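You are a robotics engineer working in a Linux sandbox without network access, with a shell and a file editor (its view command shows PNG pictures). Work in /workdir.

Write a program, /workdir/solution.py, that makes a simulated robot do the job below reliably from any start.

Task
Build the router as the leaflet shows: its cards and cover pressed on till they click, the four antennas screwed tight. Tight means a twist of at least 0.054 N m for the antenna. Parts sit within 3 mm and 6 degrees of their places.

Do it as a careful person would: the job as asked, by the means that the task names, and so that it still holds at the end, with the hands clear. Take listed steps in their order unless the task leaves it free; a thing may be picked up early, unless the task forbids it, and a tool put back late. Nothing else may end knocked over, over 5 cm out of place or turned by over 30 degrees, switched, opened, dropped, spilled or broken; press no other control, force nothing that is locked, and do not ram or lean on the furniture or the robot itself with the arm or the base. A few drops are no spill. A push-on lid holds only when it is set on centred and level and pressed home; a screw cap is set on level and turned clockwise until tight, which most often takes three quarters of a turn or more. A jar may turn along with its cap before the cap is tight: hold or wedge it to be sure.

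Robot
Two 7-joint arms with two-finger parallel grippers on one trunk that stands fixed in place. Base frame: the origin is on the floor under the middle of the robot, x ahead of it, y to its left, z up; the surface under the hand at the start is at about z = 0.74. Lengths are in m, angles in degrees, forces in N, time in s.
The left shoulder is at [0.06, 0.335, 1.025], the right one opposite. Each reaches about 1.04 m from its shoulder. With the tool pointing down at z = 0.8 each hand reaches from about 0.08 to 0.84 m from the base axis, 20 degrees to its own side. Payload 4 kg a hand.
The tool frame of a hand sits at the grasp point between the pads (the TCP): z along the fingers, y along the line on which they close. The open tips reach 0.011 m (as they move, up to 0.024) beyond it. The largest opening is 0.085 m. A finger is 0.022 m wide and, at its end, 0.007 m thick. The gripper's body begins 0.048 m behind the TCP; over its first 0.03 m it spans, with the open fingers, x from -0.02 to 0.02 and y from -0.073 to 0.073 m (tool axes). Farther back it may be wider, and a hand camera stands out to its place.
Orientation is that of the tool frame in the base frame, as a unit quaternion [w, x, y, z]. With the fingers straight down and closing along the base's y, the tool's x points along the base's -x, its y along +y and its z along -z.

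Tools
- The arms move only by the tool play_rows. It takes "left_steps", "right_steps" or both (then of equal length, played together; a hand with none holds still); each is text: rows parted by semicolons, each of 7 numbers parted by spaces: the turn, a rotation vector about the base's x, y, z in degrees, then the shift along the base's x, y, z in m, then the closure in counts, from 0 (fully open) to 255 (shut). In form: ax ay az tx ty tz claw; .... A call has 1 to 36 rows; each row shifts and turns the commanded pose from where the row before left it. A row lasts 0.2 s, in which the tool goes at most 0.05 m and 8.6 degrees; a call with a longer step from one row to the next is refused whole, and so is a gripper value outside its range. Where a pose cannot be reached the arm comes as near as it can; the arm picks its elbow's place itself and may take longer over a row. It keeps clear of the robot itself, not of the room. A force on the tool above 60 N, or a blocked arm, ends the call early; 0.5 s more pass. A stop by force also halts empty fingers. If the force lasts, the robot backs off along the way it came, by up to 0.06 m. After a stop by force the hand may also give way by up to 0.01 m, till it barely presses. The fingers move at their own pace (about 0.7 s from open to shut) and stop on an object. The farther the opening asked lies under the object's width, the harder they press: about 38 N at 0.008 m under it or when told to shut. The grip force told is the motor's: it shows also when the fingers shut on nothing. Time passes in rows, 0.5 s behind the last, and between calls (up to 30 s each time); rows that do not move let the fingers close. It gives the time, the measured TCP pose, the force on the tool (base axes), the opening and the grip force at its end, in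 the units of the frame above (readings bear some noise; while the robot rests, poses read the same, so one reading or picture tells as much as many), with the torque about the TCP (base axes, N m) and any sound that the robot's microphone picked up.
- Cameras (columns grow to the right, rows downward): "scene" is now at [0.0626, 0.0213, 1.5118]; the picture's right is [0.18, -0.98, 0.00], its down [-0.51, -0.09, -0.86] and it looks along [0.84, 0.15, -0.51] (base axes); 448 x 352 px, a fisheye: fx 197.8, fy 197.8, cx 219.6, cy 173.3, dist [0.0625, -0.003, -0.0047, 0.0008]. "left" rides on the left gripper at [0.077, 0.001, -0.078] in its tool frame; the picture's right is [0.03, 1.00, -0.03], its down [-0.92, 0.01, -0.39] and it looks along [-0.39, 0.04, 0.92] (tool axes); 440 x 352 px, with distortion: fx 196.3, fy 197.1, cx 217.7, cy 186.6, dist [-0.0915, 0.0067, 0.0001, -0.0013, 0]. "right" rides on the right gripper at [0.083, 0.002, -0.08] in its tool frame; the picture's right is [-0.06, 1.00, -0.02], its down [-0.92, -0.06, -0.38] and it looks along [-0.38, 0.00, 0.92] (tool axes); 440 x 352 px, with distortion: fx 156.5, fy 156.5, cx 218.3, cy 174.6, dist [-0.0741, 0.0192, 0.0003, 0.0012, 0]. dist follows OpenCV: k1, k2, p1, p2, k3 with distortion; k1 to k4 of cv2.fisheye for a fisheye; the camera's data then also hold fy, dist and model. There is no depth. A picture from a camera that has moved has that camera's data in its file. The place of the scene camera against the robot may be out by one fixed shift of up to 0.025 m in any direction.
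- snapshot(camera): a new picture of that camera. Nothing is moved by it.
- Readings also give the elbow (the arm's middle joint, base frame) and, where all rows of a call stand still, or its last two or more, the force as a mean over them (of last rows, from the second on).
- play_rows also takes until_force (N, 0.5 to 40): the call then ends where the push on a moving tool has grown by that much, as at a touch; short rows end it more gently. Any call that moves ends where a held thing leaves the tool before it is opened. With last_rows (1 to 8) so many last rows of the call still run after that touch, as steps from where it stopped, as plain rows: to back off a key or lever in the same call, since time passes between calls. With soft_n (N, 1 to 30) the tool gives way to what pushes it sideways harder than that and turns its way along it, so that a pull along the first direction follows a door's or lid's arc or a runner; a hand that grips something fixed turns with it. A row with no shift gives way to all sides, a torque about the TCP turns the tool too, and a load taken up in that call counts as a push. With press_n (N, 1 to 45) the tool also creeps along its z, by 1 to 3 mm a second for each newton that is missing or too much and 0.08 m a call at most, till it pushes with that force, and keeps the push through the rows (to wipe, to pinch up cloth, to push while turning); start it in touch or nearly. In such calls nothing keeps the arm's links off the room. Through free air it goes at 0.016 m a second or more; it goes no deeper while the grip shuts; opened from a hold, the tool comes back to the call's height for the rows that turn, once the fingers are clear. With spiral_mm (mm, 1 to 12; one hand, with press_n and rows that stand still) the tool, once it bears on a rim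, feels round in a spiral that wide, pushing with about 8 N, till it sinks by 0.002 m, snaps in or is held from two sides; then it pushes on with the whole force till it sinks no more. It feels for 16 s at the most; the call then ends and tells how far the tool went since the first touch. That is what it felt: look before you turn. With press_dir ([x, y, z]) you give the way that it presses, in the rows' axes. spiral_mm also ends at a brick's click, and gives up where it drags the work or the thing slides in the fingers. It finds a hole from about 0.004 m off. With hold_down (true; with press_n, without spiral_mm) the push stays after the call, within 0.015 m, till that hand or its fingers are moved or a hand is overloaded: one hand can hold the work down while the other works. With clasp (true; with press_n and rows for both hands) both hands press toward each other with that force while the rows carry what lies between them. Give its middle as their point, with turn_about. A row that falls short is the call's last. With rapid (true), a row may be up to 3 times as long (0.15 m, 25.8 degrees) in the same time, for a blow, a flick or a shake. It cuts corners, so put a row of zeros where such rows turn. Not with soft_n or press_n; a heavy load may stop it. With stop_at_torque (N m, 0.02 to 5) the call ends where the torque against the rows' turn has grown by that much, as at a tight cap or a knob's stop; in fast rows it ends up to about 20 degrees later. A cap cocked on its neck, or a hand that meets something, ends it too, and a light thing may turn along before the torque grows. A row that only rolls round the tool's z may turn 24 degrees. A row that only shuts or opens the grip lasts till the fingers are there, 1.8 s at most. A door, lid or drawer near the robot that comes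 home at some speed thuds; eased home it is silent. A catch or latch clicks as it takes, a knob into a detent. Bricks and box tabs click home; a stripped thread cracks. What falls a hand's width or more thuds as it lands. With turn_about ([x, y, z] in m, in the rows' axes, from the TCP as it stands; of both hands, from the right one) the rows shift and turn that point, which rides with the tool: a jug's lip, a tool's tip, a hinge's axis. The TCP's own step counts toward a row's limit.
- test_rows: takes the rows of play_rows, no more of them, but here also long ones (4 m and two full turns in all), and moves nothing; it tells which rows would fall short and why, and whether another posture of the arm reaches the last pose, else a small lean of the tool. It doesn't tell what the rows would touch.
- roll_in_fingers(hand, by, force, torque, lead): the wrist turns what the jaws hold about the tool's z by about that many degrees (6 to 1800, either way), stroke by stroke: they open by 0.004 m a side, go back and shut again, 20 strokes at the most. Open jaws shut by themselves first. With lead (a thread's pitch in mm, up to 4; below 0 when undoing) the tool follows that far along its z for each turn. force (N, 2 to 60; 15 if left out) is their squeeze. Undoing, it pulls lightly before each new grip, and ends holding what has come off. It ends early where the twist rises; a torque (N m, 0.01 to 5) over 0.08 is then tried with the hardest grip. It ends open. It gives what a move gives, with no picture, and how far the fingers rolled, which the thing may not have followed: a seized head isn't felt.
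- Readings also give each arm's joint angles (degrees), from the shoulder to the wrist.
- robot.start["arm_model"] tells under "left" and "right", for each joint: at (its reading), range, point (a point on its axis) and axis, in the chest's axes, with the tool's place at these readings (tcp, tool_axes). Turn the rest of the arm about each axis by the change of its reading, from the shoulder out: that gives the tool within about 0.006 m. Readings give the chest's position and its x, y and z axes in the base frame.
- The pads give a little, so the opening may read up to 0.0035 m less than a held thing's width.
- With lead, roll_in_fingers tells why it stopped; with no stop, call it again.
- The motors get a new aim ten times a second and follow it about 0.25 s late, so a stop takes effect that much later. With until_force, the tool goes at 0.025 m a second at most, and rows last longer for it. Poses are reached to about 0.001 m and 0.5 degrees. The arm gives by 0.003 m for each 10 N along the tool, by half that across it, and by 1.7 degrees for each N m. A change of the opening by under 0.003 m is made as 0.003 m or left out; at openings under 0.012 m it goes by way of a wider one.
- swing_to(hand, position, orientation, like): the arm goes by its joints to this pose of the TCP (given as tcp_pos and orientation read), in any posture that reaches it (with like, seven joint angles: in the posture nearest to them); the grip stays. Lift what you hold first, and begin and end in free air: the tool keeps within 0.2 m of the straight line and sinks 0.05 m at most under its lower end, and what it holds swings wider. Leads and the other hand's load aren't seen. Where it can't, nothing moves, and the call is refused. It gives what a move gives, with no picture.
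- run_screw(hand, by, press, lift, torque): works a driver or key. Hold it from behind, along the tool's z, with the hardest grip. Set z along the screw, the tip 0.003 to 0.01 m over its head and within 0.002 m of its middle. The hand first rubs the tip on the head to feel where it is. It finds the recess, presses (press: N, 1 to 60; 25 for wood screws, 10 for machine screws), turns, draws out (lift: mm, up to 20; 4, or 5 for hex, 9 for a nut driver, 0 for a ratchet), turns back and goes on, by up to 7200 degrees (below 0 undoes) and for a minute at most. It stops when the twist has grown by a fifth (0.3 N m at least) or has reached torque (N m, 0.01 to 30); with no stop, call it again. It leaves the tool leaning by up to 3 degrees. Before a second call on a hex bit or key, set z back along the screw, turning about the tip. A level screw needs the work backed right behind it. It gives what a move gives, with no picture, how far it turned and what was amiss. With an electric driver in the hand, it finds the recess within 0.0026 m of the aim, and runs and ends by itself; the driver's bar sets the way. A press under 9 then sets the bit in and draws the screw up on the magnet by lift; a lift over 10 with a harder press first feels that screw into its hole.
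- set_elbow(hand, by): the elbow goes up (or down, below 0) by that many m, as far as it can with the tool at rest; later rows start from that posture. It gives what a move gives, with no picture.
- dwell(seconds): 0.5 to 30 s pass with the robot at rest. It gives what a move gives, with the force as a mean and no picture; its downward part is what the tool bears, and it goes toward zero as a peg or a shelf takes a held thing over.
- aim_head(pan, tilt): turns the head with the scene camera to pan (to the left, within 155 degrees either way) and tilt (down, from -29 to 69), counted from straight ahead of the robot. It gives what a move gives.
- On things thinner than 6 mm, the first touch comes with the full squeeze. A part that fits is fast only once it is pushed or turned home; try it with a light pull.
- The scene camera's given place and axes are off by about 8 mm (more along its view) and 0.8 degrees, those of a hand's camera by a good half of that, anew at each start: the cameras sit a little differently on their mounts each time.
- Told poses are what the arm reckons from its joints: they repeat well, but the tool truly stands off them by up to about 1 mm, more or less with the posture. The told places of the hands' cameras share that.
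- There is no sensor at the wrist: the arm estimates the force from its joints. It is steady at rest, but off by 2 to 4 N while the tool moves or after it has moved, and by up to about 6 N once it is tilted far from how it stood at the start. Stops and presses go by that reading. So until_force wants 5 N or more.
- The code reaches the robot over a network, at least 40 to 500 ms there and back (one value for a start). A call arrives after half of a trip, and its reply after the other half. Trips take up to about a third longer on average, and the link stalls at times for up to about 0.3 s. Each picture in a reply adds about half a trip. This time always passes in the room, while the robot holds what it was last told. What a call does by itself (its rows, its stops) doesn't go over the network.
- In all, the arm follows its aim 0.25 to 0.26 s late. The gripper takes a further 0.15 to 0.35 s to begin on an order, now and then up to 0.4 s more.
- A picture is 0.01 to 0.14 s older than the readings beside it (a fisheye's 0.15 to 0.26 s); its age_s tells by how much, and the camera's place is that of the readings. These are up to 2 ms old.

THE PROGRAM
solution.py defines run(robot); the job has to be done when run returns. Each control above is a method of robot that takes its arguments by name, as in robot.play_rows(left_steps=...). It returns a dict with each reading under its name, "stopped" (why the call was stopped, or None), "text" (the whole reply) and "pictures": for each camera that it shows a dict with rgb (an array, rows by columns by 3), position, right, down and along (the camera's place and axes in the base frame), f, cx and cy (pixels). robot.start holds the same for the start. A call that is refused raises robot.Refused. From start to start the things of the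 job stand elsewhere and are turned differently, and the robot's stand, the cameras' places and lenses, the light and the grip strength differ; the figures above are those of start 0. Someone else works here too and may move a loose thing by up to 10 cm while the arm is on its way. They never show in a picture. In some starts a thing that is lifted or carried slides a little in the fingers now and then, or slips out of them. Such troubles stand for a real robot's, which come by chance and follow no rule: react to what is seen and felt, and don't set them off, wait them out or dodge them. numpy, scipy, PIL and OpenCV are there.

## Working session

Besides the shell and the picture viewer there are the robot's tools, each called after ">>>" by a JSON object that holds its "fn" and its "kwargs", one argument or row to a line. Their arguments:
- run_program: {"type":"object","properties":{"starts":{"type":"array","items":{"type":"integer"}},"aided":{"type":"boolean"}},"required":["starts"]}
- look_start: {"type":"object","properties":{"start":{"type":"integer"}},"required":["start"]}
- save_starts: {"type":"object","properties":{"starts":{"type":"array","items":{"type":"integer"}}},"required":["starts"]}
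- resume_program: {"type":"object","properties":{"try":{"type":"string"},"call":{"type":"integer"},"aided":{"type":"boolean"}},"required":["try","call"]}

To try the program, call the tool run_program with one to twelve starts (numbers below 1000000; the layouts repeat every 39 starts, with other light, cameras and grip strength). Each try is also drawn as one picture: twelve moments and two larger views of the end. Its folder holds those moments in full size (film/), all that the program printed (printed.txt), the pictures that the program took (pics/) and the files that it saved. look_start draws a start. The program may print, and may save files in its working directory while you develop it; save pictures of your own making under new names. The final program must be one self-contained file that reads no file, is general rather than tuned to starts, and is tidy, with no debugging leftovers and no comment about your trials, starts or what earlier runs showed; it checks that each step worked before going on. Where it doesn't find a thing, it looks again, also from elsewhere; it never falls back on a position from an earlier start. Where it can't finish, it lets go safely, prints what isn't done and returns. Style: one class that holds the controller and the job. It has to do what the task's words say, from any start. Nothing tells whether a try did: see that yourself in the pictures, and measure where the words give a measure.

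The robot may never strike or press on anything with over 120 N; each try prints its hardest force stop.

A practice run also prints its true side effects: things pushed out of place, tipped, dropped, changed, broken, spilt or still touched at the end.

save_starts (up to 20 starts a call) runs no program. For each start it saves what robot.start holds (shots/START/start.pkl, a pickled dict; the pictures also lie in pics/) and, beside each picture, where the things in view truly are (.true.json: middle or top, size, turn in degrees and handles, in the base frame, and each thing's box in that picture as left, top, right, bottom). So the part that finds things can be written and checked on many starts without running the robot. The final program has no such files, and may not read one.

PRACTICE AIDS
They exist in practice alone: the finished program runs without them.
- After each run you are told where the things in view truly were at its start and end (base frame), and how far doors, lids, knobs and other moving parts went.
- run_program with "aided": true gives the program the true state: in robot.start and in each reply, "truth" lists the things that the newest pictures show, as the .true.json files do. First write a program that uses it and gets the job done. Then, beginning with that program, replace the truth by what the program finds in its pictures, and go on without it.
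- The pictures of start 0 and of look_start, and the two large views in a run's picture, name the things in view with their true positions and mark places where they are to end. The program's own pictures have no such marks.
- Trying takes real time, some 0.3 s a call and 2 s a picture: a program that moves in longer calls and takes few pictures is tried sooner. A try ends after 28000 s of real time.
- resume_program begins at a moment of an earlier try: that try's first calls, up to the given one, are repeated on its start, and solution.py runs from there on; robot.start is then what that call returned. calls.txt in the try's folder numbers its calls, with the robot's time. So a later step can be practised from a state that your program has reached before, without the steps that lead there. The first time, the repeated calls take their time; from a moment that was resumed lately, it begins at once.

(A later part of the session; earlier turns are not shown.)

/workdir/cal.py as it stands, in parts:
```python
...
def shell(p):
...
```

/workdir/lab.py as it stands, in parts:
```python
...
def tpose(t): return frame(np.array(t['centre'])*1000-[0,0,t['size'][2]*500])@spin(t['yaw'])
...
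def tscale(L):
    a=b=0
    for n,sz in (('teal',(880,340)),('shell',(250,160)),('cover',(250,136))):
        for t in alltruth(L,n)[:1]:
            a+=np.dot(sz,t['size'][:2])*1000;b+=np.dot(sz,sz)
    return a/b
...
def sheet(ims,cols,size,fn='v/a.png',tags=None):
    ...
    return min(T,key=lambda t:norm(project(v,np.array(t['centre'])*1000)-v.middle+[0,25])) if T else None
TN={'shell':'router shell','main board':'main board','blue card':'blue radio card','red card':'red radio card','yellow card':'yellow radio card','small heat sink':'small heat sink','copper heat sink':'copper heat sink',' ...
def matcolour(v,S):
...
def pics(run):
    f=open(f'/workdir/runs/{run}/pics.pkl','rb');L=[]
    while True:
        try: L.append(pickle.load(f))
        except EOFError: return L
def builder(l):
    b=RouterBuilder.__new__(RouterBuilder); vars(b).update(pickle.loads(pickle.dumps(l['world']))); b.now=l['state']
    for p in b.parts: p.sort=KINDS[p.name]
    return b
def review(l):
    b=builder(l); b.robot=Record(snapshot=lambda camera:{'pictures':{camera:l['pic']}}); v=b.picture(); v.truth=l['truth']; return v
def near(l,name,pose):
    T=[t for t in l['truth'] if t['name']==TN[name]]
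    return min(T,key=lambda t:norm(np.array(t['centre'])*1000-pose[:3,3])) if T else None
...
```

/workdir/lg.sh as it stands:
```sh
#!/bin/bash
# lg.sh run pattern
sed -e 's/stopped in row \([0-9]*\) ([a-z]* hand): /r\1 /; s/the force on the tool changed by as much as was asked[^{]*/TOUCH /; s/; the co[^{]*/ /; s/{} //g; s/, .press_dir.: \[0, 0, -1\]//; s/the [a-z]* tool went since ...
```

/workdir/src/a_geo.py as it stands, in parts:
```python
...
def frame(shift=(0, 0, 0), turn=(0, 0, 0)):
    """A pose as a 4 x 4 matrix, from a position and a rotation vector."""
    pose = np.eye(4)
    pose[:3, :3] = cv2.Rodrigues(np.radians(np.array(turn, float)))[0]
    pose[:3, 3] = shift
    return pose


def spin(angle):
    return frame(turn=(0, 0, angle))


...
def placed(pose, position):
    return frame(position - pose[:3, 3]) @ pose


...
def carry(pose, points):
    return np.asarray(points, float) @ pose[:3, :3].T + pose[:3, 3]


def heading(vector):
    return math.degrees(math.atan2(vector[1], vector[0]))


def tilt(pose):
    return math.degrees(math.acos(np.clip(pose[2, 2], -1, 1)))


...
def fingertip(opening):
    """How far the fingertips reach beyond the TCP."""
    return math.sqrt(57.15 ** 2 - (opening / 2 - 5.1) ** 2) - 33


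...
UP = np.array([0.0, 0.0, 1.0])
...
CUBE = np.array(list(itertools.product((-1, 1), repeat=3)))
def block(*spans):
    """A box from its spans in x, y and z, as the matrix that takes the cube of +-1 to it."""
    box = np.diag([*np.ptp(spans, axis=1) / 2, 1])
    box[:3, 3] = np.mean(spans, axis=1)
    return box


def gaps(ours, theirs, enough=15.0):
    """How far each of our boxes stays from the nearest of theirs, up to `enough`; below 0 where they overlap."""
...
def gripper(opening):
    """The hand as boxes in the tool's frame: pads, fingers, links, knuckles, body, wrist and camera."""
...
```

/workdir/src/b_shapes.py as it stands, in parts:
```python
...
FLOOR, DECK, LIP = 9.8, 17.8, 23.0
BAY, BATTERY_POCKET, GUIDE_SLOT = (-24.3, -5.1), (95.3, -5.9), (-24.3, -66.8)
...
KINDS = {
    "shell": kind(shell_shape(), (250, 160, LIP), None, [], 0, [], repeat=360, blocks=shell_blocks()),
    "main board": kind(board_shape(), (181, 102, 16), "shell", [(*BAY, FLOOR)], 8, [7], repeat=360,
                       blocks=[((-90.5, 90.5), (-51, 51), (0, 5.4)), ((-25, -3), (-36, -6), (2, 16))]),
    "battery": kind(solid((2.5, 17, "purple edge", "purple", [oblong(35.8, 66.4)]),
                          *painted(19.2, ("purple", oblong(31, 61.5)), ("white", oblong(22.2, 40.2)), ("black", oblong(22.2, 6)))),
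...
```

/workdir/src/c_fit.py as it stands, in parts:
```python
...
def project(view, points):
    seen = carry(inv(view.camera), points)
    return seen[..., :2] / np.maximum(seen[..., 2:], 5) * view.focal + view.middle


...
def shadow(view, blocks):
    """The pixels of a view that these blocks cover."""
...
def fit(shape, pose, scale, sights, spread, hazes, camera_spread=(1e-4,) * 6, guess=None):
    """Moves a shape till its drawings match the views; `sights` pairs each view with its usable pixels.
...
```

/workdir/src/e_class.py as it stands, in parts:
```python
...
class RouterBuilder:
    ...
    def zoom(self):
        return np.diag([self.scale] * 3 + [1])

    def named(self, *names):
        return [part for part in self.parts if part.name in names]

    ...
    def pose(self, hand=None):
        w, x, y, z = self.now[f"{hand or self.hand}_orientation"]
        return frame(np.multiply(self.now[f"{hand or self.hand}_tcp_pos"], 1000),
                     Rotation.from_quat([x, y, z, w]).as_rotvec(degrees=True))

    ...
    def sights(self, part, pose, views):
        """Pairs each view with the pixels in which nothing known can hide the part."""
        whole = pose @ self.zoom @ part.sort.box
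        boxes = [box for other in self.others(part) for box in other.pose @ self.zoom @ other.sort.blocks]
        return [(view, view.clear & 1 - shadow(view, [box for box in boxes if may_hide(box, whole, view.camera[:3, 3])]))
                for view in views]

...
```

View /workdir/runs/015_start5/film.png

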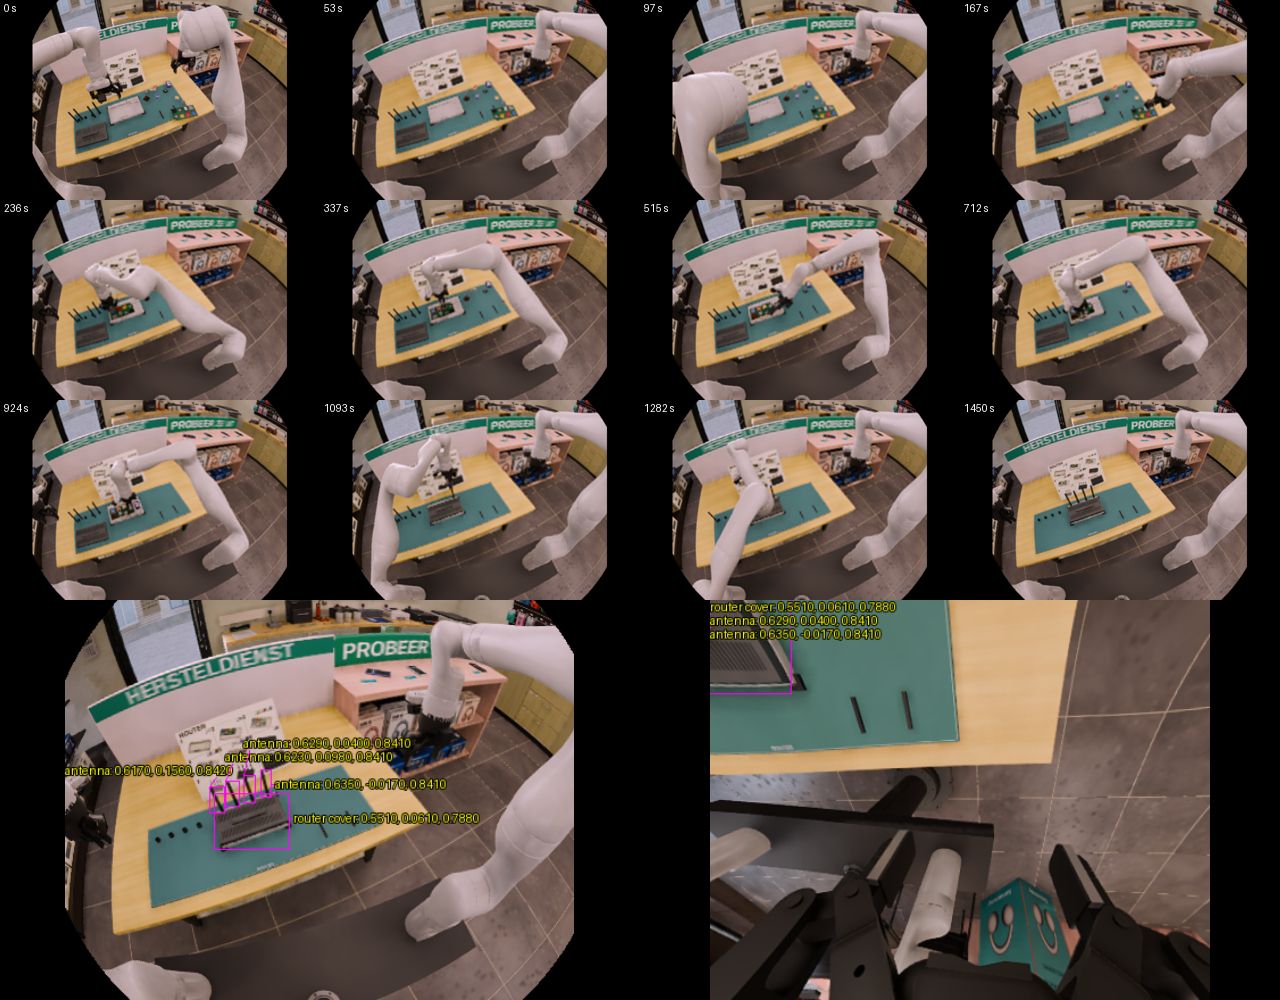

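```bash
cd /workdir && cat > sm.py <<'E'
# one line per part: compact story
import re,sys
def nums(s): return [float(x) for x in re.findall(r'-?\d+\.?\d*(?:e-?\d+)?',s)]
for r in sys.argv[1:]:
    print('#',r.split('/')[-1]); out='';held=False
    for l in open(r+'/moves.txt'):
        m=re.match(r'\[(\d+) p(\d+) t(\d+)\] +(.*)',l)
        if not m: continue
        t=m[4]; br=re.findall(r'\[(.*?)\]',t)
        if t.startswith('==='):
            if out: print(out)
            out=' %s@%s '%(t.split()[2][:4],m[1])
        elif not out: continue
        elif t.startswith('plan'): out+='noplan ' if 'cost' not in t else t.split(' cost')[0].split()[-1][0].upper()+('' if t.endswith('True') else 'rest')+' '
        elif t.startswith('take'): held=' True' in t; out+='' if held else 'notake '
        elif t.startswith('check_load'):
            v=nums(br[0]); out+='ld%.1f,%.1f '%(v[0],v[1]) if max(map(abs,v[:2]))>1 else ''
        elif t.startswith('feel') and held: out+='f%.1f '%nums(br[0])[2]; held=False
        elif 'spiral' in t: out+='sp%s '%('%.1f'%(1000*nums(br[1])[2]) if 'went' in t else '')
        elif t.startswith('sits'):
            v=nums(br[0]); w=t.split()
            if abs(v[0])+abs(v[1])<30: out+='%s(%.1f %.1f %.1f/%s) '%('ok' if 'True' in t else 'NO',*v,w[-2]) if 'True' not in t or v[2] or max(map(abs,v))>1 else 'ok '
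        elif t.startswith('pick_out'): out+='? '
        elif t.startswith(('press','screw')): out+='' if 'True' in t else 'NOT-FAST '
        elif t.startswith(('FAILED','CRASH')): out+='FAILED '
        if 'heard' in t: out+=re.search(r"'heard': '(.*?)'",t)[1][:12]+(re.search(r"'press_n': (\d+)",t) or [0,''])[1]+' '
        if 'left the tool' in t: out+='SLIP '
        if re.search('blocked|above 60|could not',t): out+='STOP '
    print(out)
E
python sm.py runs/015_start{0,1,3,5,8,14} | cut -c1-260
```

```text
# 015_start0
 main@63 R f0.3 ok 
 blue@88 Rrest f-0.1 L f1.4 ok(-0.0 -0.0 1.6/0.6) snap38 
 red@139 Rrest f0.2 L f1.4 ok(0.1 0.2 1.6/0.7) snap32 
 yell@191 R f1.2 ok snap26 
 smal@223 ? R f2.2 sp-1.9 ok(0.3 -1.2 -0.0/0.0) 
 smal@247 R f0.2 ? ok(-0.5 0.3 -0.0/0.0) 
 copp@271 R SLIP ? R f0.4 ld1.0,-1.3 f0.7 NO(-2.1 0.2 4.9/11.5) L notake NO(-1.9 -6.1 1.3/8.9) L FAILED 
 ligh@319 R f2.0 NO(-0.6 4.4 3.0/11.0) R f7.8 sp-4.7 NO(0.1 3.9 2.5/7.8) R f3.1 ok(-0.2 0.3 -0.0/0.0) 
 batt@388 R f1.4 ok(-0.7 0.5 1.6/1.1) 
 fan@416 R f0.1 ? ok(-0.5 0.1 -0.0/0.0) 
 cove@440 L f1.5 ok snap26 
 ante@473 L f1.5 ok 
 ante@551 L f1.2 ok 
 ante@626 L f1.4 ok 
 ante@702 L f1.4 ok 
# 015_start1
 main@63 L f-0.5 ok 
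 blue@91 L f1.8 ok(0.5 0.5 1.6/1.0) snap32 
 red@123 ? R f1.6 ok(0.1 0.0 2.1/0.9) snap26 
 yell@159 R f1.7 ok(-0.3 -0.1 2.3/2.6) snap38 
 smal@192 R f0.1 NO(-1.9 -0.8 1.1/6.4) R ld-1.1,0.8 f1.2 ok(-0.2 -0.5 -0.0/0.0) 
 smal@238 ? R f2.5 sp-2.2 ok(0.0 -0.4 0.0/0.0) 
 copp@265 R f-0.1 ok(0.4 -0.6 0.0/0.0) 
 ligh@289 R SLIP ? R f0.3 ld1.1,0.3 f4.2 sp0.2 NO(-0.3 6.0 2.7/12.5) R ld-0.0,1.5 f12.5 sp-4.6 NO(12.1 3.5 7.7/3.4) R f8.1 sp0.1 NO(-0.8 6.2 2.6/11.7) R ld-0.3,1.1 f12.1 sp-5.9 NO(-0.7 6.4 2.6/13.2) R ld0.3,1.1 f12.1 sp-3.8 ? ? noplan FAILED 
 batt@425 R f2.3 ok(-0.9 0.4 3.0/0.8) 
 fan@452 R f0.2 ok(-0.2 0.2 0.0/0.0) 
 cove@476 L f1.4 ok(0.1 0.3 1.6/0.4) snap26 
 ante@508 L f5.9 sp-4.9 ok(0.2 -0.1 1.5/0.2) 
 ante@568 L f5.3 sp-4.0 ok 
 ante@635 L f5.7 sp-4.5 ok 
 ante@694 L f-0.3 ok(1.5 0.2 0.0/0.0) 
# 015_start3
 main@67 R f-0.3 ok 
 blue@94 R notake R notake R notake R notake R notake R notake R notake R notake R notake R notake FAILED 
 red@219 R f1.4 ok(0.5 -0.1 2.3/1.0) snap38 
 yell@250 L f2.2 ok(-0.0 -0.9 2.2/0.7) snap32 
 smal@280 ? ? ? ? ? ? R ld1.0,-0.1 f0.4 ok(-0.1 -0.5 -0.0/0.0) 
 smal@331 ? R ld-0.4,-1.8 f3.0 sp-2.8 ? ok 
 copp@354 R f0.5 ok(0.1 0.4 -0.0/0.0) 
 ligh@378 R ld-1.3,0.0 f2.0 ? ? ? ? ? FAILED 
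 batt@421 R f1.5 ok(-0.7 0.4 0.0/0.0) 
 fan@450 R f1.6 ? ok(-0.2 0.2 -0.0/0.0) 
 cove@477 R ld-1.3,0.0 f1.7 ok(-1.2 0.7 2.1/0.4) snap38 
 ante@510 R f5.0 sp-4.5 ok 
 ante@568 L notake L notake ? L f5.2 sp-5.3 ok 
 ante@645 L f5.4 sp-5.4 ok 
 ante@707 L f5.3 sp-5.1 ok(0.9 -1.1 0.0/0.0) 
# 015_start5
 main@63 R f-0.8 ok(-1.0 0.1 -0.0/0.0) 
 blue@87 R ld-0.6,1.1 f1.4 ok(0.1 -0.0 -0.0/0.0) snap38 
 red@119 R f4.2 sp-0.1 ok(0.3 -0.0 1.6/1.4) snap26 
 yell@150 R f1.5 ok(-0.1 -0.5 1.8/2.7) snap38 
 smal@182 R f-0.1 ok(-0.2 0.2 -0.0/0.0) 
 smal@206 R f0.3 ok 
 copp@229 R f0.3 ok(0.4 0.4 -0.0/0.0) 
 ligh@250 R f7.0 sp0.2 NO(0.3 6.4 3.3/17.3) R SLIP NO(-0.1 4.6 2.6/10.5) R f0.3 ld0.2,1.4 f8.2 sp-5.6 NO(0.1 5.2 2.6/11.2) R ld0.1,1.5 f7.0 sp-5.4 NO(0.2 5.4 2.9/14.2) R ld-0.1,1.4 f7.5 sp0.2 NO(-4.2 -1.3 8.8/17.5) R f7.0 sp0.3 NO(0.2 5.4 2.7/12.9) R ld-0.0,1.
 batt@404 R SLIP ? R f0.9 f2.4 ok(-1.1 0.4 2.8/1.3) 
 fan@447 R f0.3 ? NO(-0.8 -0.2 -0.0/0.0) R f1.5 NO(-0.8 0.6 2.2/2.7) R f0.0 ok 
 cove@516 R f1.4 ok snap38 
 ante@545 L f5.5 sp-0.1 ok 
 ante@604 L ld-1.0,0.3 f1.4 ok 
 ante@660 L f1.7 ok 
 ante@717 L f1.5 ok(1.2 -0.3 0.0/0.0) 
# 015_start8
 main@62 R f4.0 sp-4.7 ok(-1.3 0.4 0.0/0.0) 
 blue@89 Rrest f0.5 R f1.1 ok(-0.0 -0.1 -0.0/0.0) snap32 
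 red@137 R f0.8 ok(-0.3 -0.4 1.7/2.0) snap32 
 yell@166 R f1.1 ok snap26 
 smal@192 ? R f0.3 ok(-0.0 -1.0 -0.0/0.0) 
 smal@217 R f0.3 ? ok 
 copp@240 R f2.7 sp-2.8 NO(0.1 -2.9 0.0/0.0) R ld-0.9,-1.6 f-0.2 ? NO(0.1 -3.7 0.0/0.0) R notake ? NO(-1.4 -4.2 0.0/0.0) R ld-0.8,-1.6 f2.9 sp-3.1 ? NO(-1.2 -1.0 3.4/9.2) R notake ? NO(-1.3 -4.3 0.0/0.0) R ld-0.3,-2.1 f2.8 sp-2.6 ? NO(0.2 -0.7 5.3/12.7) R nota
 ligh@394 R ld-1.1,0.1 f1.9 ok(-0.8 1.2 -0.0/0.0) 
 batt@419 R f2.2 NO(1.2 0.8 3.7/5.9) R f3.0 ok(-0.5 0.3 2.8/2.3) 
 fan@467 R f2.5 sp-2.3 ? ok 
 cove@494 L f1.2 ok snap26 
 ante@525 L f0.3 ok 
 ante@595 L SLIP ? L f-0.1 f4.9 sp-5.2 ok(0.8 -1.0 -0.0/0.0) 
 ante@691 L f4.6 sp-0.1 ok 
 ante@769 L f5.2 sp-5.4 ok(1.1 -0.4 -0.0/0.0) 
# 015_start14
 main@62 L f7.0 sp-6.7 ok(-0.1 -1.1 0.0/0.0) 
 blue@88 L f2.6 sp0.3 ok(-0.1 -0.4 2.5/0.7) snap38 
 red@119 L f1.4 ok(-0.2 -0.7 2.4/0.8) snap26 
 yell@149 R f2.9 sp-0.9 ok(0.3 -1.4 -0.0/0.0) snap26 
 smal@181 R f2.8 sp-2.7 ok(-0.0 -0.5 -0.0/0.0) 
 smal@208 noplan FAILED 
 copp@212 L f-0.1 ok(-0.2 -0.3 -0.0/0.0) 
 ligh@234 R f1.6 ok(-0.8 0.8 -0.0/0.0) 
 batt@260 R f0.3 ok(-1.3 0.8 0.0/0.0) 
 fan@283 R f1.8 sp-1.9 ? ok 
 cove@309 L ld-1.4,-0.1 f1.2 ok snap32 
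 ante@340 L f4.8 sp-3.8 ok 
 ante@430 L f0.5 ok 
 ante@520 L f4.4 sp-4.2 ok 
 ante@598 L f5.3 sp-0.7 ok 
```

```bash
cd /workdir && cat > fin.py <<'E'
# true offsets of the parts from their seats, from the last truth seen
from lab import *
for r in sys.argv[1:]:
    L=pics(r.split('/')[-1]); sc=tscale(L); last={}
    for l in L:
        sh=[t for t in l['truth'] if t['name']=='router shell']
        if sh: S=tpose(sh[0]); S[2,3]=sh[0]['centre'][2]*1000-13*sc; S=placed(builder(l).shell.pose,S[:3,3]) if builder(l).shell.pose is not None else S
        for t in l['truth']:
            for n,k in KINDS.items():
                if TN[n]==t['name'] and n!='shell':
                    c=carry(inv(S),np.array(t['centre'])*1000-UP*k.size[2]*sc/2)/sc
                    for i,seat in enumerate(k.seats):
                        e=c-seat-np.array([*BAY,FLOOR])*(k.base=='main board')
                        if norm(e[:2])<25 or len(k.seats)==1: last[n,i]='%s %.0f,%.0f,%.1f%s'%(n[:4],*e,'/%d'%t['tilt'] if t['tilt'] else '')
    print(r[-7:],' | '.join(last[k] for k in sorted(last)).replace('-0,','0,'))
E
python fin.py runs/015_start{0,1,3,5,8,14}
cat > t14.py <<'E'
# t14.py run:pic:x,y,z(shell frame):half ...  crops around a place in the shell
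from lab import *
ims=[];tags=[];C={}
for a in sys.argv[1:]:
    r,ps,pt,h=a.split(':'); L=C[r]=C.get(r) or pics(r)
    for n in map(int,ps.split(',')):
        b=builder(L[n]); v=review(L[n]); w=pt[0]=='w'; P=np.array(pt.strip('w').split(','),float); P=P if w else carry(b.shell.pose@b.zoom,P)
        c=project(v,P); k=int(float(h)*v.focal/carry(inv(v.camera),P)[2])
        im=cv2.getRectSubPix(v.rgb,(2*k,2*k),tuple(c)); ims.append(im/np.maximum(v.white,np.percentile(im,98))*240); tags.append(r[-7:]+' %d'%n)
sheet(ims,4,(380,380),'v/a.png',tags)
E
for s in 0 5; do ./lg.sh runs/015_start$s/moves.txt | sed -n '/=== install light/,/=== install batt/p' | grep -E "refine|check_load|plan" | head -7 | cut -c1-190; done
```

```text
[325 p90 t604] refine light guide 0.81 2 [819. -201. 739.] err [0. -0.5 -0.8] yaw 0.2 tilt 0.0/0
[325 p90 t604] plan light guide right cost 5.3 w 52 open 68 lean 20 -> right cost 3.5 w 52 open 68 lean 20 True
[327 p91 t607] refine light guide 0.73 3 [819. -202. 739.] err [-0.1 -0.5 -0.8] yaw 0.2 tilt 0.0/0
[334 p92 t620] check_load [0.01 -0.23 0. -0.05 -0. 0.15] None pre err [-0.1 -0.4 -0.3] yaw -0.2 tilt 0.1/0 post err [-0.1 -0.2 -0.3] yaw -0.3 tilt 0.2/0
[344 p94 t636] refine light guide 0.79 2 [634. 73. 758.] err [2.4 -0.7 0.6] yaw 0.2 tilt 11.0/0
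[344 p94 t636] plan light guide right cost 1.5 w 8 open 25 lean 11 -> right cost 1.5 w 8 open 25 lean 0 True
[346 p95 t640] refine light guide 0.76 3 [632. 73. 758.] err [1.5 -0.8 0.6] yaw 0.4 tilt 5.5/0
[254 p73 t473] refine light guide 0.90 2 [678. -169. 756.] err [0.7 0. -0.8] yaw -0.4 tilt 0.0/0
[254 p73 t473] plan light guide right cost 1.6 w 8 open 25 lean 0 -> right cost 1.5 w 8 open 25 lean 0 True
[256 p74 t477] refine light guide 0.85 3 [678. -169. 756.] err [0.8 -0.2 -0.8] yaw -0.5 tilt 0.0/0
[265 p75 t492] check_load [-0.62 0.66 -0. 0. 0. -0.08] None pre err [0.5 0.3 -0.6] yaw -0.2 tilt 0.1/3 post err [1.2 -0.3 -0.6] yaw -0.1 tilt 0.1/3
[276 p77 t515] refine light guide 0.76 2 [503. 79. 768.] err [4.5 0.1 0.3] yaw 0.2 tilt 17.3/0
[276 p77 t515] plan light guide right cost 1.4 w 8 open 25 lean -17 -> right cost 1.5 w 8 open 25 lean 0 True
[278 p78 t519] refine light guide 0.76 3 [503. 79. 768.] err [4.5 0. 0.2] yaw 0.1 tilt 17.0/0Traceback (most recent call last):
  File "/workdir/fin.py", line 11, in <module>
    c=carry(inv(S),np.array(t['centre'])*1000-UP*k.size[2]*sc/2)/sc
                ^
NameError: name 'S' is not defined
```

```bash
cd /workdir && sed -i 's/        for t in l\[.truth.\]:/        for t in l["truth"] if S is not None else []:/; s/last={}/last={}; S=None/' fin.py && python fin.py runs/015_start{0,1,3,5,8,14}; python t14.py 015_start0:92,93,94:-24,-67,20:45 015_start0:7:-24,-67,15:45 015_start5:75,76,77:-24,-67,20:45 015_start5:7:-24,-67,15:45
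```

```text
_start0 ante 1,1,-1.6 | ante 0,1,-0.5 | ante 1,1,-0.5 | ante 1,1,1.6 | batt 0,1,1.3 | blue 1,0,-0.0 | copp 1,0,-0.3 | cove 1,0,0.2 | fan 0,-1,0.6 | ligh 1,1,1.7 | main 1,1,0.6 | red  1,0,-0.0 | smal 1,-1,0.2 | smal 1,0,0.1 | yell 1,-1,-0.0
_start1 ante -1,1,-0.2 | ante 0,0,-0.3 | ante 0,0,-0.3 | ante -1,-1,1.7 | batt 0,2,2.9 | blue 1,-2,0.7 | copp 2,-2,0.1 | cove 1,0,-0.1 | fan 1,0,0.2 | ligh 1,9,2.1/90 | main 1,0,0.2 | red  1,-2,0.8 | smal 0,-1,0.9 | smal 1,-2,0.7 | yell 1,-2,0.8
_start3 ante 0,1,-0.5 | ante -1,1,-1.6 | ante 0,1,-0.6 | ante 0,1,0.4 | batt 0,2,-0.0 | blue 373,-50,-11.4 | copp 0,0,0.4 | cove 0,1,0.4 | fan -1,-2,0.4 | ligh 0,1,2.5 | main -1,0,0.4 | red  -1,-1,-0.2 | smal -1,-1,-0.1 | smal -2,-2,-0.1 | yell -1,-1,-0.2
_start5 ante 0,1,0.0 | ante 0,1,-0.1 | ante 0,1,-0.2 | ante 0,0,1.8 | batt 0,2,2.4 | blue 0,-1,-0.2 | copp 0,-2,-0.6 | cove 1,0,-0.0 | fan 0,-2,0.5 | ligh 1,1,1.5 | main 0,0,0.5 | red  -1,-2,-0.1 | smal -1,-3,0.2 | smal -1,-2,-0.0 | yell -1,-2,-0.0
_start8 ante 0,1,-1.4 | ante 0,1,-1.4 | ante -1,1,-1.5 | ante 0,-1,0.6 | batt 0,1,2.2/3 | blue 1,-3,0.9 | copp 1,-2,0.5 | cove 0,1,0.7 | fan 2,-1,0.4 | ligh 0,1,2.6 | main 1,-1,0.4 | red  1,-1,0.9 | smal 0,-1,0.1 | smal 1,-2,-0.0 | yell 1,-1,0.9
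start14 ante -1,1,-0.3 | ante 0,0,-1.4 | ante 0,0,-0.4 | ante 0,1,0.7 | batt -1,2,0.1 | blue -1,1,-0.2 | copp -2,1,-0.5 | cove 0,1,-0.3 | fan -1,0,-0.6 | ligh 0,2,1.6 | main -1,1,-0.6 | red  -1,1,-0.2 | smal -2,1,0.0 | yell -2,0,-0.1Traceback (most recent call last):
  File "/workdir/t14.py", line 9, in <module>
    im=cv2.getRectSubPix(v.rgb,(2*k,2*k),tuple(c)); ims.append(im/np.maximum(v.white,np.percentile(im,98))*240); tags.append(r[-7:]+' %d'%n)
                                                                  ~~~~~~~~~~^^^^^^^^^^^^^^^^^^^^^^^^^^^^^^
TypeError: '>=' not supported between instances of 'NoneType' and 'float'
```

View /workdir/v/a.png

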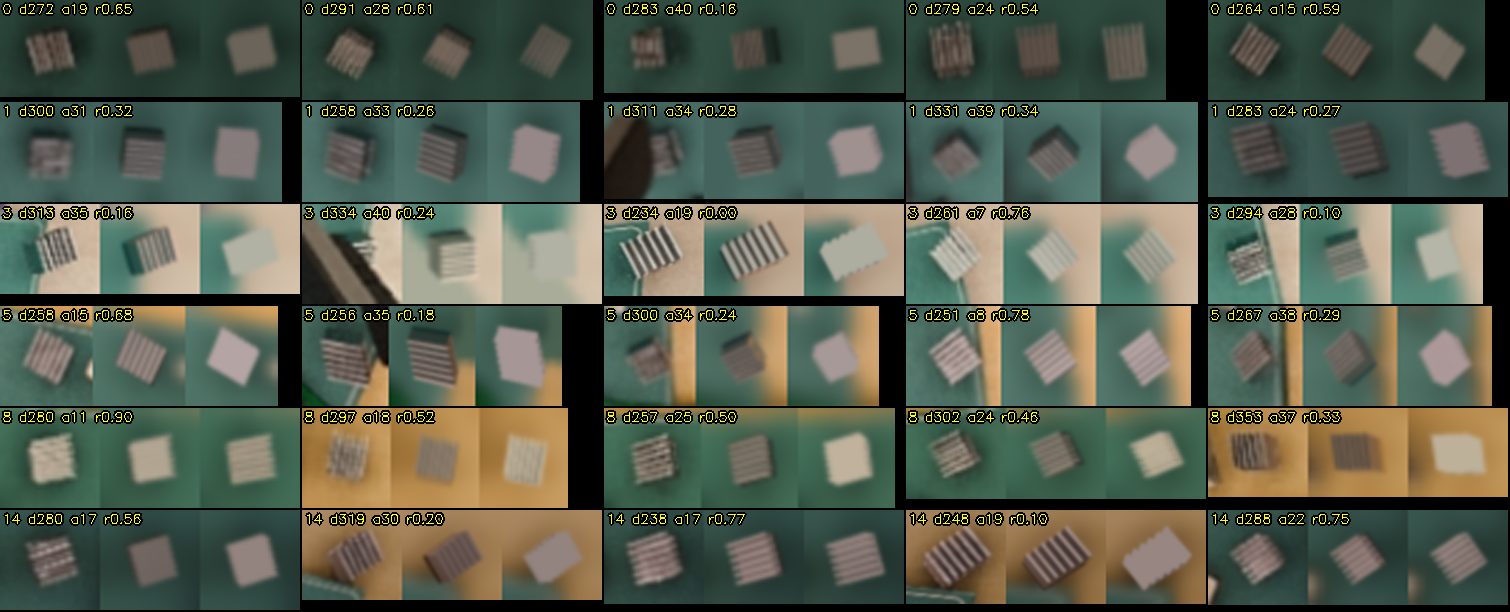

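```bash
cd /workdir && sed -i 's/np.maximum(v.white,np.percentile(im,98))/np.percentile(im,98)/' t14.py && python t14.py 015_start0:92,93,94:-24,-67,20:45 015_start0:7:-24,-67,15:45 015_start5:75,76,77:-24,-67,20:45 015_start5:7:-24,-67,15:45 015_start1:7,2,5:95,-6,15:45 015_start5:7:95,-6,15:45
```

```text
(no output)
```

View /workdir/v/a.png

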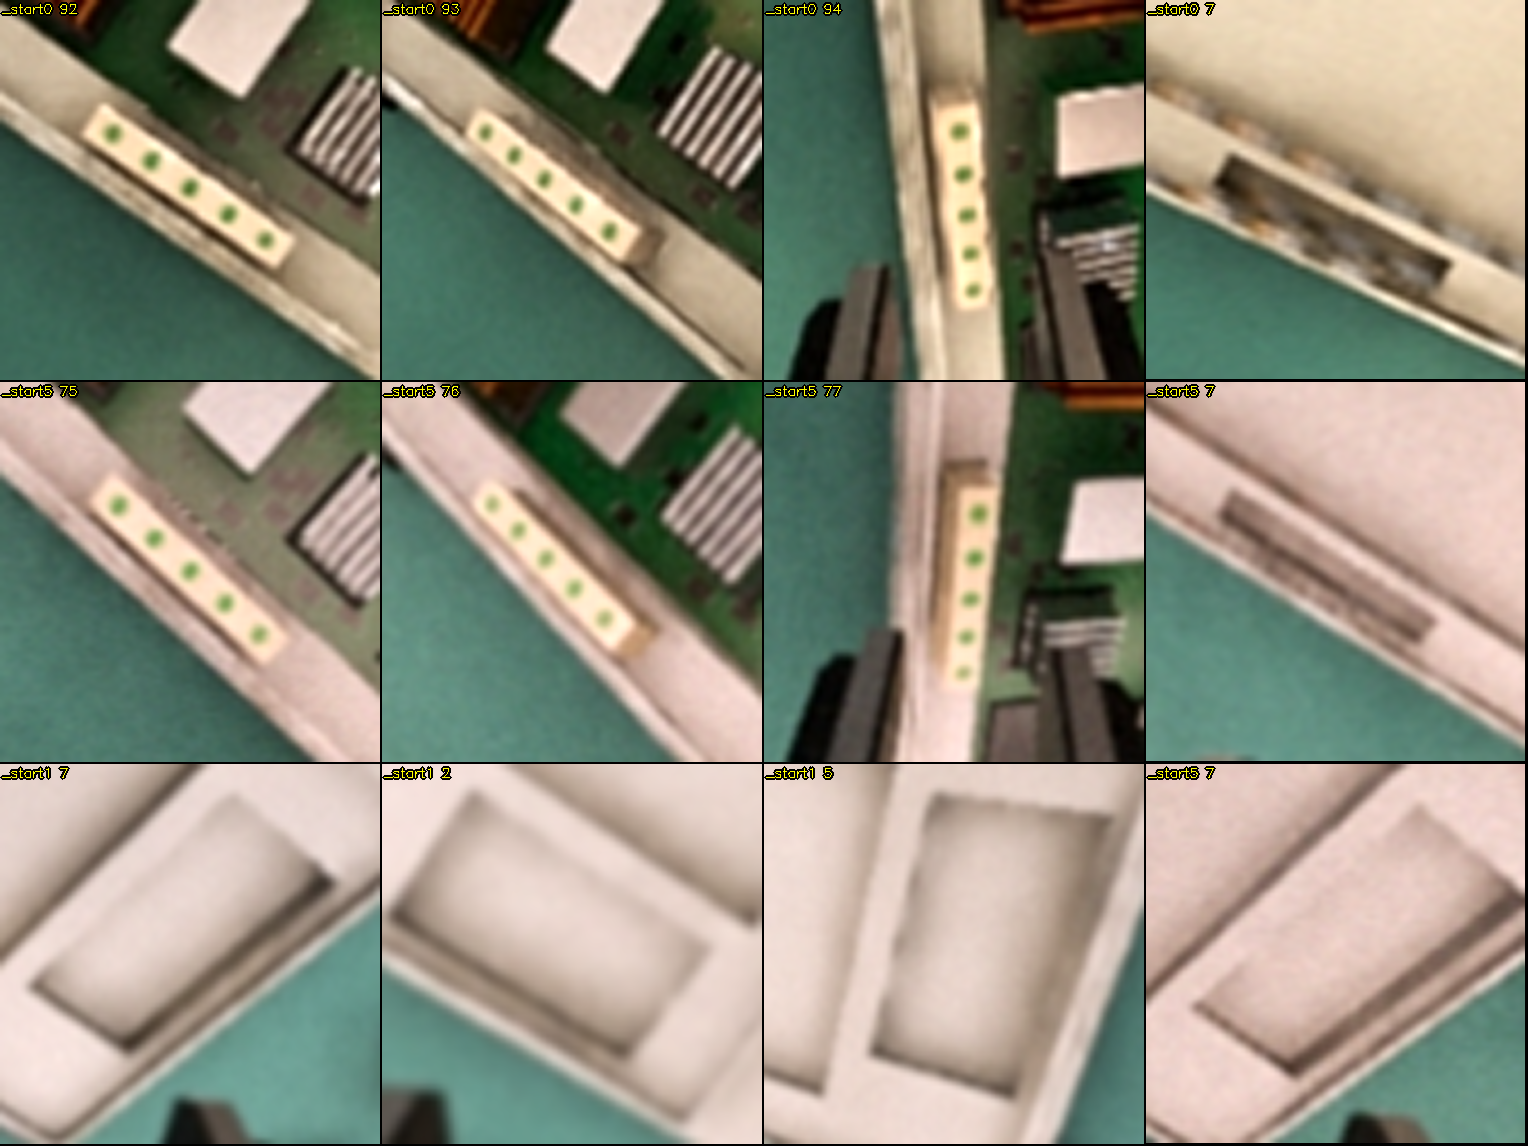

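```bash
cd /workdir && ./lg.sh runs/015_start3/moves.txt | sed -n '/=== install blue/,/=== install red/p' | head -11 | cut -c1-150; echo; ./lg.sh runs/015_start14/moves.txt | grep -E "^\[21[0-2] " | cut -c1-150 | head -3; echo; ./lg.sh runs/015_start3/moves.txt | sed -n '/^\[568 /,/^\[600 /p' | grep -E "refine|take|feel" | cut -c1-150 | head -12; echo;  ./lg.sh runs/015_start0/moves.txt | sed -n '/=== install copper/,/=== install light/p' | grep -vE "line_up|check_base|TOUCH| 0\.[0-3][0-9] 2" | cut -c1-200 | head -28
```

```text
[94 p37 t223] === install blue card wall 342
[98 p39 t230] refine blue card 0.93 2 [586. -283. 748.] err [-0.6 0.1 -1.3] yaw -0.4 tilt 0.0/0
[98 p39 t230] sits blue card False [362.16 -49.46 -11.38] 0.0 27.6
[98 p39 t230] plan blue card right cost 1.7 w 29 open 41 lean 10 -> right cost 9.0 w 29 open 34 lean 10 True
[100 p40 t232] refine blue card 0.93 3 [586. -283. 748.] err [-0.7 0.1 -1.3] yaw -0.4 tilt 0.0/0
[104 p40 t240] line_up [-0.39 -0.4 0.34 0.38 -0.23 0.08]
[105 p40 t242] play_ r {until_force: 6} r6 TOUCH F [-1.1, 2.8, 2.9] [584.5 -284.1 781.8] w 0.0417 0.0
[106 p40 t244] play_ r {until_force: 6} r3 TOUCH F [-1.3, 1.8, 2.9] [584.5 -284.1 782. ] w 0.0417 0.1
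[106 p40 t244] feel [-0.09 -0.2 4.64 0.21 -0.03 0.08]
[108 p40 t246] take blue card False 41.7 [-4. 41. -9. 99. 2. 32. 25.]
[112 p42 t250] refine blue card 0.93 2 [586. -283. 748.] err [-0.9 0.1 -1.3] yaw -0.2 tilt 0.0/0

[212 p61 t429] refine small heat sink 0.75 2 [876. -280. 747.] err [1. -0.1 -1. ] yaw -0.4 tilt 0.0/0
[212 p61 t429] sits small heat sink False [401.48 170.1 -19.07] 0.0 47.6
[212 p61 t429] plan small heat sink

[573 p149 t1047] refine antenna 0.70 2 [626. 303. 748.] err [2.9 3.9 -1. ] yaw -2.0 tilt 0.0/0
[575 p150 t1051] refine antenna 0.63 3 [623. 299. 748.] err [0.3 0.3 -1. ] yaw -2.0 tilt 0.0/0
[575 p150 t1051] take antenna False 28.5 [6. 48. 6. 55. -2. 87. 14.]
[579 p152 t1058] refine antenna 0.61 2 [626. 303. 748.] err [3.4 4.4 -1. ] yaw -2.0 tilt 0.0/0
[581 p153 t1062] refine antenna 0.66 3 [624. 299. 748.] err [0.5 0.3 -1. ] yaw -2.0 tilt 0.0/0
[581 p153 t1062] take antenna False 27.6 [1. 33. -0. 83. -3. 54. 16.]
[585 p155 t1068] refine antenna 0.57 2 [627. 304. 748.] err [3.7 5.1 -1. ] yaw -2.0 tilt 0.0/0
[585 p155 t1068] refine antenna 0.56 2 [627. 304. 748.] err [3.7 4.7 -1. ] yaw -2.0 tilt 0.0/0
[585 p155 t1068] refine antenna 0.85 2 [644. 276. 748.] err [0. 1. -1.] yaw -2.0 tilt 0.0/0
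[585 p155 t1068] refine antenna 0.00 2 [666. 356. 748.] err [-0.6 0.9 -1. ] yaw 4.0 tilt 0.0/0
[585 p155 t1068] refine antenna 0.02 2 [638. 286. 748.] err [-5.9 10.6 -1. ] yaw -2.0 tilt 0.0/0
[585 p155 t1068] refine antenna 0.57 2 [627. 304. 748.] err [3.8 4.7 -1. ] yaw -2.0 tilt 0.0/0

[271 p73 t509] === install copper heat sink wall 738
[275 p75 t517] refine copper heat sink 0.83 2 [763. -149. 746.] err [-0.1 -0. -0.3] yaw -0.2 tilt 0.0/0
[275 p75 t517] sits copper heat sink False [271.44 113.12 -10.96] 0.0 -23.1
[275 p75 t517] plan copper heat sink right cost 2.4 w 33 open 50 lean 20 -> right cost 2.4 w 33 open 50 lean 20 True
[277 p76 t520] refine copper heat sink 0.80 3 [763. -149. 746.] err [-0.2 -0.2 -0.3] yaw -0.2 tilt 0.0/0
[280 p76 t526] play_ r {until_force: 6} F [-0.9, 1.0, 1.3] [761.3 -152.5 779.8] w 0.0499 0.1
[280 p76 t526] feel [0.26 0.25 0.23 -0.08 0.12 0.21]
[282 p76 t530] take copper heat sink True 33.2 [-6. 67. -38. 50. 22. 58. 46.]
[283 p76 t531] play_ r r5 the held thing left the tool F [0.8, 0.4, 1.2] [727. -55.6 825.9] w 0.0 30.6
[287 p78 t536] refine copper heat sink 0.88 2 [749. -117. 746.] err [-0.5 -0.3 -0.3] yaw 0.3 tilt 0.0/0
[287 p78 t536] refine copper heat sink 0.88 2 [749. -117. 746.] err [-0.5 -0.3 -0.3] yaw 0.3 tilt 0.0/0
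[287 p78 t536] refine copper heat sink 0.52 2 [832. -29. 722.] err [80.1 86.3 -24.9] yaw 18.5 tilt 19.7/0
[287 p78 t536] refine copper heat sink 0.41 2 [816. -37. 761.] err [63.8 77.8 13.8] yaw 19.7 tilt 19.3/0
[287 p78 t536] refine copper heat sink 0.41 2 [826. -9. 735.] err [76. 106.5 -12.2] yaw 21.5 tilt 11.8/0
[287 p78 t536] pick_out copper heat sink 0.88
[291 p80 t545] refine copper heat sink 0.83 2 [750. -117. 746.] err [-0.4 0.2 -0.3] yaw 0.2 tilt 0.0/0
[291 p80 t545] sits copper heat sink False [240.02 98.14 -10.96] 0.0 -20.7
[291 p80 t545] plan copper heat sink right cost 2.4 w 33 open 50 lean 20 -> right cost 2.4 w 33 open 50 lean 20 True
[293 p81 t548] refine copper heat sink 0.81 3 [750. -117. 746.] err [-0.4 0.1 -0.3] yaw 0.2 tilt 0.0/0
[295 p81 t552] play_ r {until_force: 6} F [-1.5, 1.5, 2.0] [747.8 -120.2 780. ] w 0.0499 0.2
[295 p81 t552] feel [-0.18 0.38 0.43 0.05 -0.04 0.04]
[297 p81 t556] take copper heat sink True 33.2 [-5. 67. -43. 52. 27. 57. 43.]
[299 p82 t559] check_load [1.01 -1.29 0.37 -0.02 -0. 0.05] None pre err [-0.2 -0. 0. ] yaw -0.2 tilt 0.3/0 post err [-1.4 1.1 0. ] yaw -0.2 tilt 0.3/0
[303 p82 t567] feel [-0.2 1.19 0.66 0.07 0.29 0.05]
[309 p84 t574] refine copper heat sink 0.64 2 [666. 130. 762.] err [-1.1 1.9 4.4] yaw -0.2 tilt 11.5/0
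[309 p84 t574] sits copper heat sink False [-2.11 0.18 4.92] 11.5 -0.0
[309 p84 t574] plan copper heat sink left cost 1.4 w 33 open 50 lean 11 -> left cost 1.8 w 33 open 46 lean 0 True
[311 p84 t582] swing r F [0.4, -0.8, 0.0] [400.2 -420.1 1050.1] w 0.0851 0.1
```

```bash
cd /workdir && python t14.py 015_start3:37,38,39:w586,-283,752:70 015_start14:59:w876,-280,750:130 015_start3:147,148:w624,299,815:110 015_start0:82,83:w666,130,770:40
```

```text
(no output)
```

View /workdir/v/a.png

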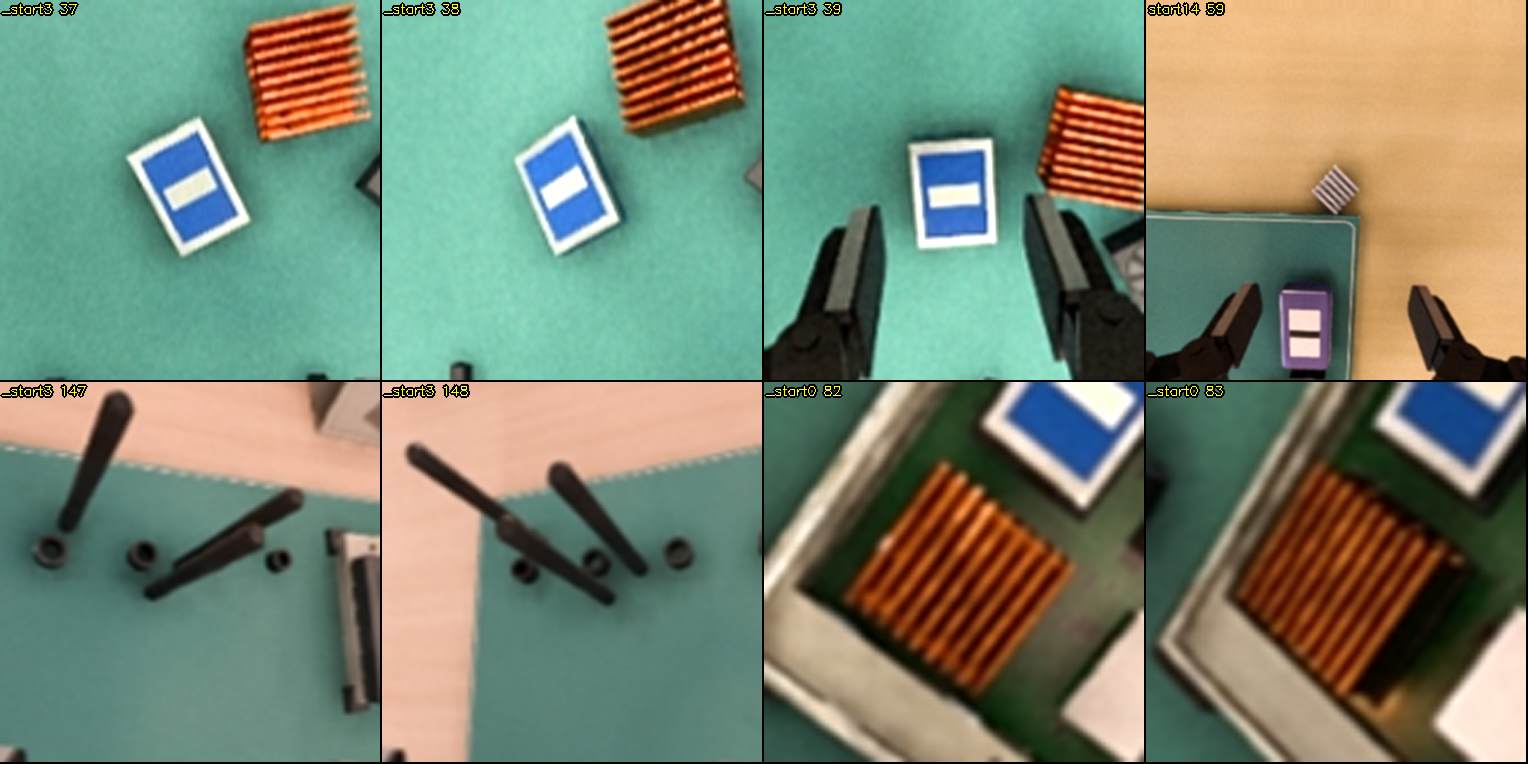

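```bash
cd /workdir && cat > t15.py <<'E'
from lab import *
L=pics('015_start3'); l=L[39]; b=builder(l)
c=b.named('copper heat sink')[0]; print(c.pose[:3,3],heading(c.pose[:,0]),tilt(c.pose),near(l,c.name,c.pose))
c.pose=tpose(near(l,c.name,c.pose)); T=placed(b.pose(),np.array([584.5,-284.1,781.8])+[.7,0,1.2])
print(gaps(T@gripper(41.7),c.pose@b.zoom@c.sort.blocks)); print(carry(inv(T)@c.pose@b.zoom@c.sort.box,CUBE[1::2]),fingertip(41.7))
print(carry(inv(b.mat),T[:3,3])/b.scale)
E
python t15.py
cat >> lab.py <<'E'
def seated(run,nv=2):
    L=pics(run)
    for line in open(f'/workdir/runs/{run}/moves.txt'):
        m=re.match(r'\[\d+ p(\d+) t\d+\] sits ([a-z ]+) (True|False) \[(.*?)\]',line)
        if m and norm(np.array(m[4].split(),float))<20:
            n=int(m[1]); b=builder(L[n-1]); p=[p for p in b.named(m[2]) if p.seat and not p.done][0]
            yield n,b,p,[review(l) for l in L[n-nv:n]],L[n-1]
E
cat > t16.py <<'E'
from lab import *
R={}
for s in (0,1,3,5,8,14):
    for n,b,p,V,l in seated(f'015_start{s}'):
        t=near(l,p.name,p.pose)
        if not t or t['tilt']>3 or p.name in('antenna','cover','main board') or len(R.get(p.name,[]))>11: continue
        T=placed(p.pose,tpose(t)[:3,3]); T=frame(T[:3,3])@spin(heading(T[:,0])); h=p.sort.size[2]*b.scale; out=[]
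        g=frame((*np.random.uniform(-1,1,2),-1.5))@T
        for mode in range(3):
            S=b.sights(p,g,V)
            if mode==2:
                w=p.sort.size/2+4; top=g@b.zoom@block((-w[0],w[0]),(-w[1],w[1]),(p.sort.size[2]-1,p.sort.size[2]+3))
                S=[(v,c&shadow(v,[top])) for v,c in S]
            f=fit(p.sort.shape,g,b.scale,S,(8,8,6,12,12,8),(2.2,1.1,.5) if mode==0 else (1.1,.5)).pose
            out+=[(carry(f,UP*h)-carry(T,UP*h))[2],tilt(f)]
        R.setdefault(p.name,[]).append(out)
for k,r in R.items():
    r=np.array(r); print(k[:8].ljust(8),len(r),'mean',r.mean(0),'sd z',r[:,::2].std(0),'max tilt',r[:,1::2].max(0))
E
python t16.py
```

```text
[ 624.99 -320.3   748.37] 14.458761709712244 0.00010833509541180907 {'name': 'copper heat sink', 'centre': [0.625, -0.321, 0.758], 'size': [0.035, 0.035, 0.017], 'yaw': -165.0, 'tilt': 0, 'foot_top_z': [0.749, 0.767]}
[15.    2.24 15.    5.33 15.   15.   15.   15.   15.  ]
[[34.37 39.41 21.98]
 [25.7  73.05 20.4 ]
 [ 1.18 30.59 16.43]
 [-7.49 64.24 14.85]] 21.93687286331467
[286.63 -33.04  35.83]
blue car 5 mean [ 0.29  3.98 -0.7   0.68 -0.56  1.02] sd z [2.   0.88 0.89] max tilt [16.63  0.91  1.66]
red card 6 mean [-0.57  1.08 -0.54  1.   -0.59  1.03] sd z [0.69 0.75 0.75] max tilt [1.75 1.92 1.95]
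yellow c 6 mean [ 0.86  5.99  0.01  2.46 -0.14  1.59] sd z [1.68 1.1  1.06] max tilt [11.54  4.83  2.68]
small he 12 mean [-0.05  4.79 -0.1   1.72  0.04  1.38] sd z [4.45 0.37 0.81] max tilt [22.48  4.99  2.6 ]
copper h 12 mean [ 4.4  13.19  4.14  5.74 -0.09  0.75] sd z [1.72 2.36 1.1 ] max tilt [16.8  15.23  2.58]
light gu 12 mean [ 0.99 11.8  -0.16 10.4  -0.32  4.94] sd z [3.8  0.45 0.42] max tilt [28.93 14.11 11.81]
battery  7 mean [-0.09  1.2  -0.07  1.15 -0.55  2.2 ] sd z [0.3  0.28 0.31] max tilt [2.43 2.04 3.96]
fan      8 mean [ 6.27 30.64  0.47  6.87 -0.01  2.64] sd z [5.58 0.66 0.37] max tilt [46.44 17.76  5.21]
```

```bash
cd /workdir && cat > t17.py <<'E'
from lab import *
u=np.linspace(-1,1,61); E=np.array([(a,c,1) for a in u for c in(-1,1)]+[(c,a,1) for a in u for c in(-1,1)])
for r in sys.argv[1:]:
    L=pics(r); prev=''; seen=set()
    for line in open(f'runs/{r}/moves.txt'):
        m=re.match(r'\[(\d+) p(\d+) t\d+\] feel \[(.*?)\]',line)
        if m:
            b=builder(L[int(m[2])-1]); pos=np.array(re.findall(r'\[(.*?)\]',prev)[-1].split(),float); w=float(prev.split()[-2])*1000; short=float(m[3].split()[2])
            T=placed(b.pose(),pos); cur=[p for p in b.parts if p.seat and not p.done][0]
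            if w>3 and norm(T[:2,3]-b.pose()[:2,3])<15 and cur.name!='antenna':
              for o in b.parts:
                if o is cur or o.pose is None: continue
                P=np.vstack([carry(inv(T)@o.pose@b.zoom@bx,E) for bx in o.sort.blocks]); y=np.abs(P[:,1])-w/2; z=fingertip(w)-P[:,2]
                ok=(np.abs(P[:,0])<11)&(z>0)&(y>0)
                if ok.any():
                    d=np.where(ok,y-7-.45*z,99); i=d.argmin()
                    if d[i]<1.2 and (cur.name,o.name,short>2.5) not in seen: seen.add((cur.name,o.name,short>2.5)); print(r[-7:],m[1],cur.name[:6],'put' if b.load else 'take','short %.1f'%short,o.name[:6],'x %.0f y %.1f z %.1f'%(P[i,0],y[i],z[i]))
        prev=line
E
python t17.py 015_start{0,1,3,5,8,14}
```

```text
_start3 106 blue c take short 4.6 copper x 2 y 9.4 z 5.2
```

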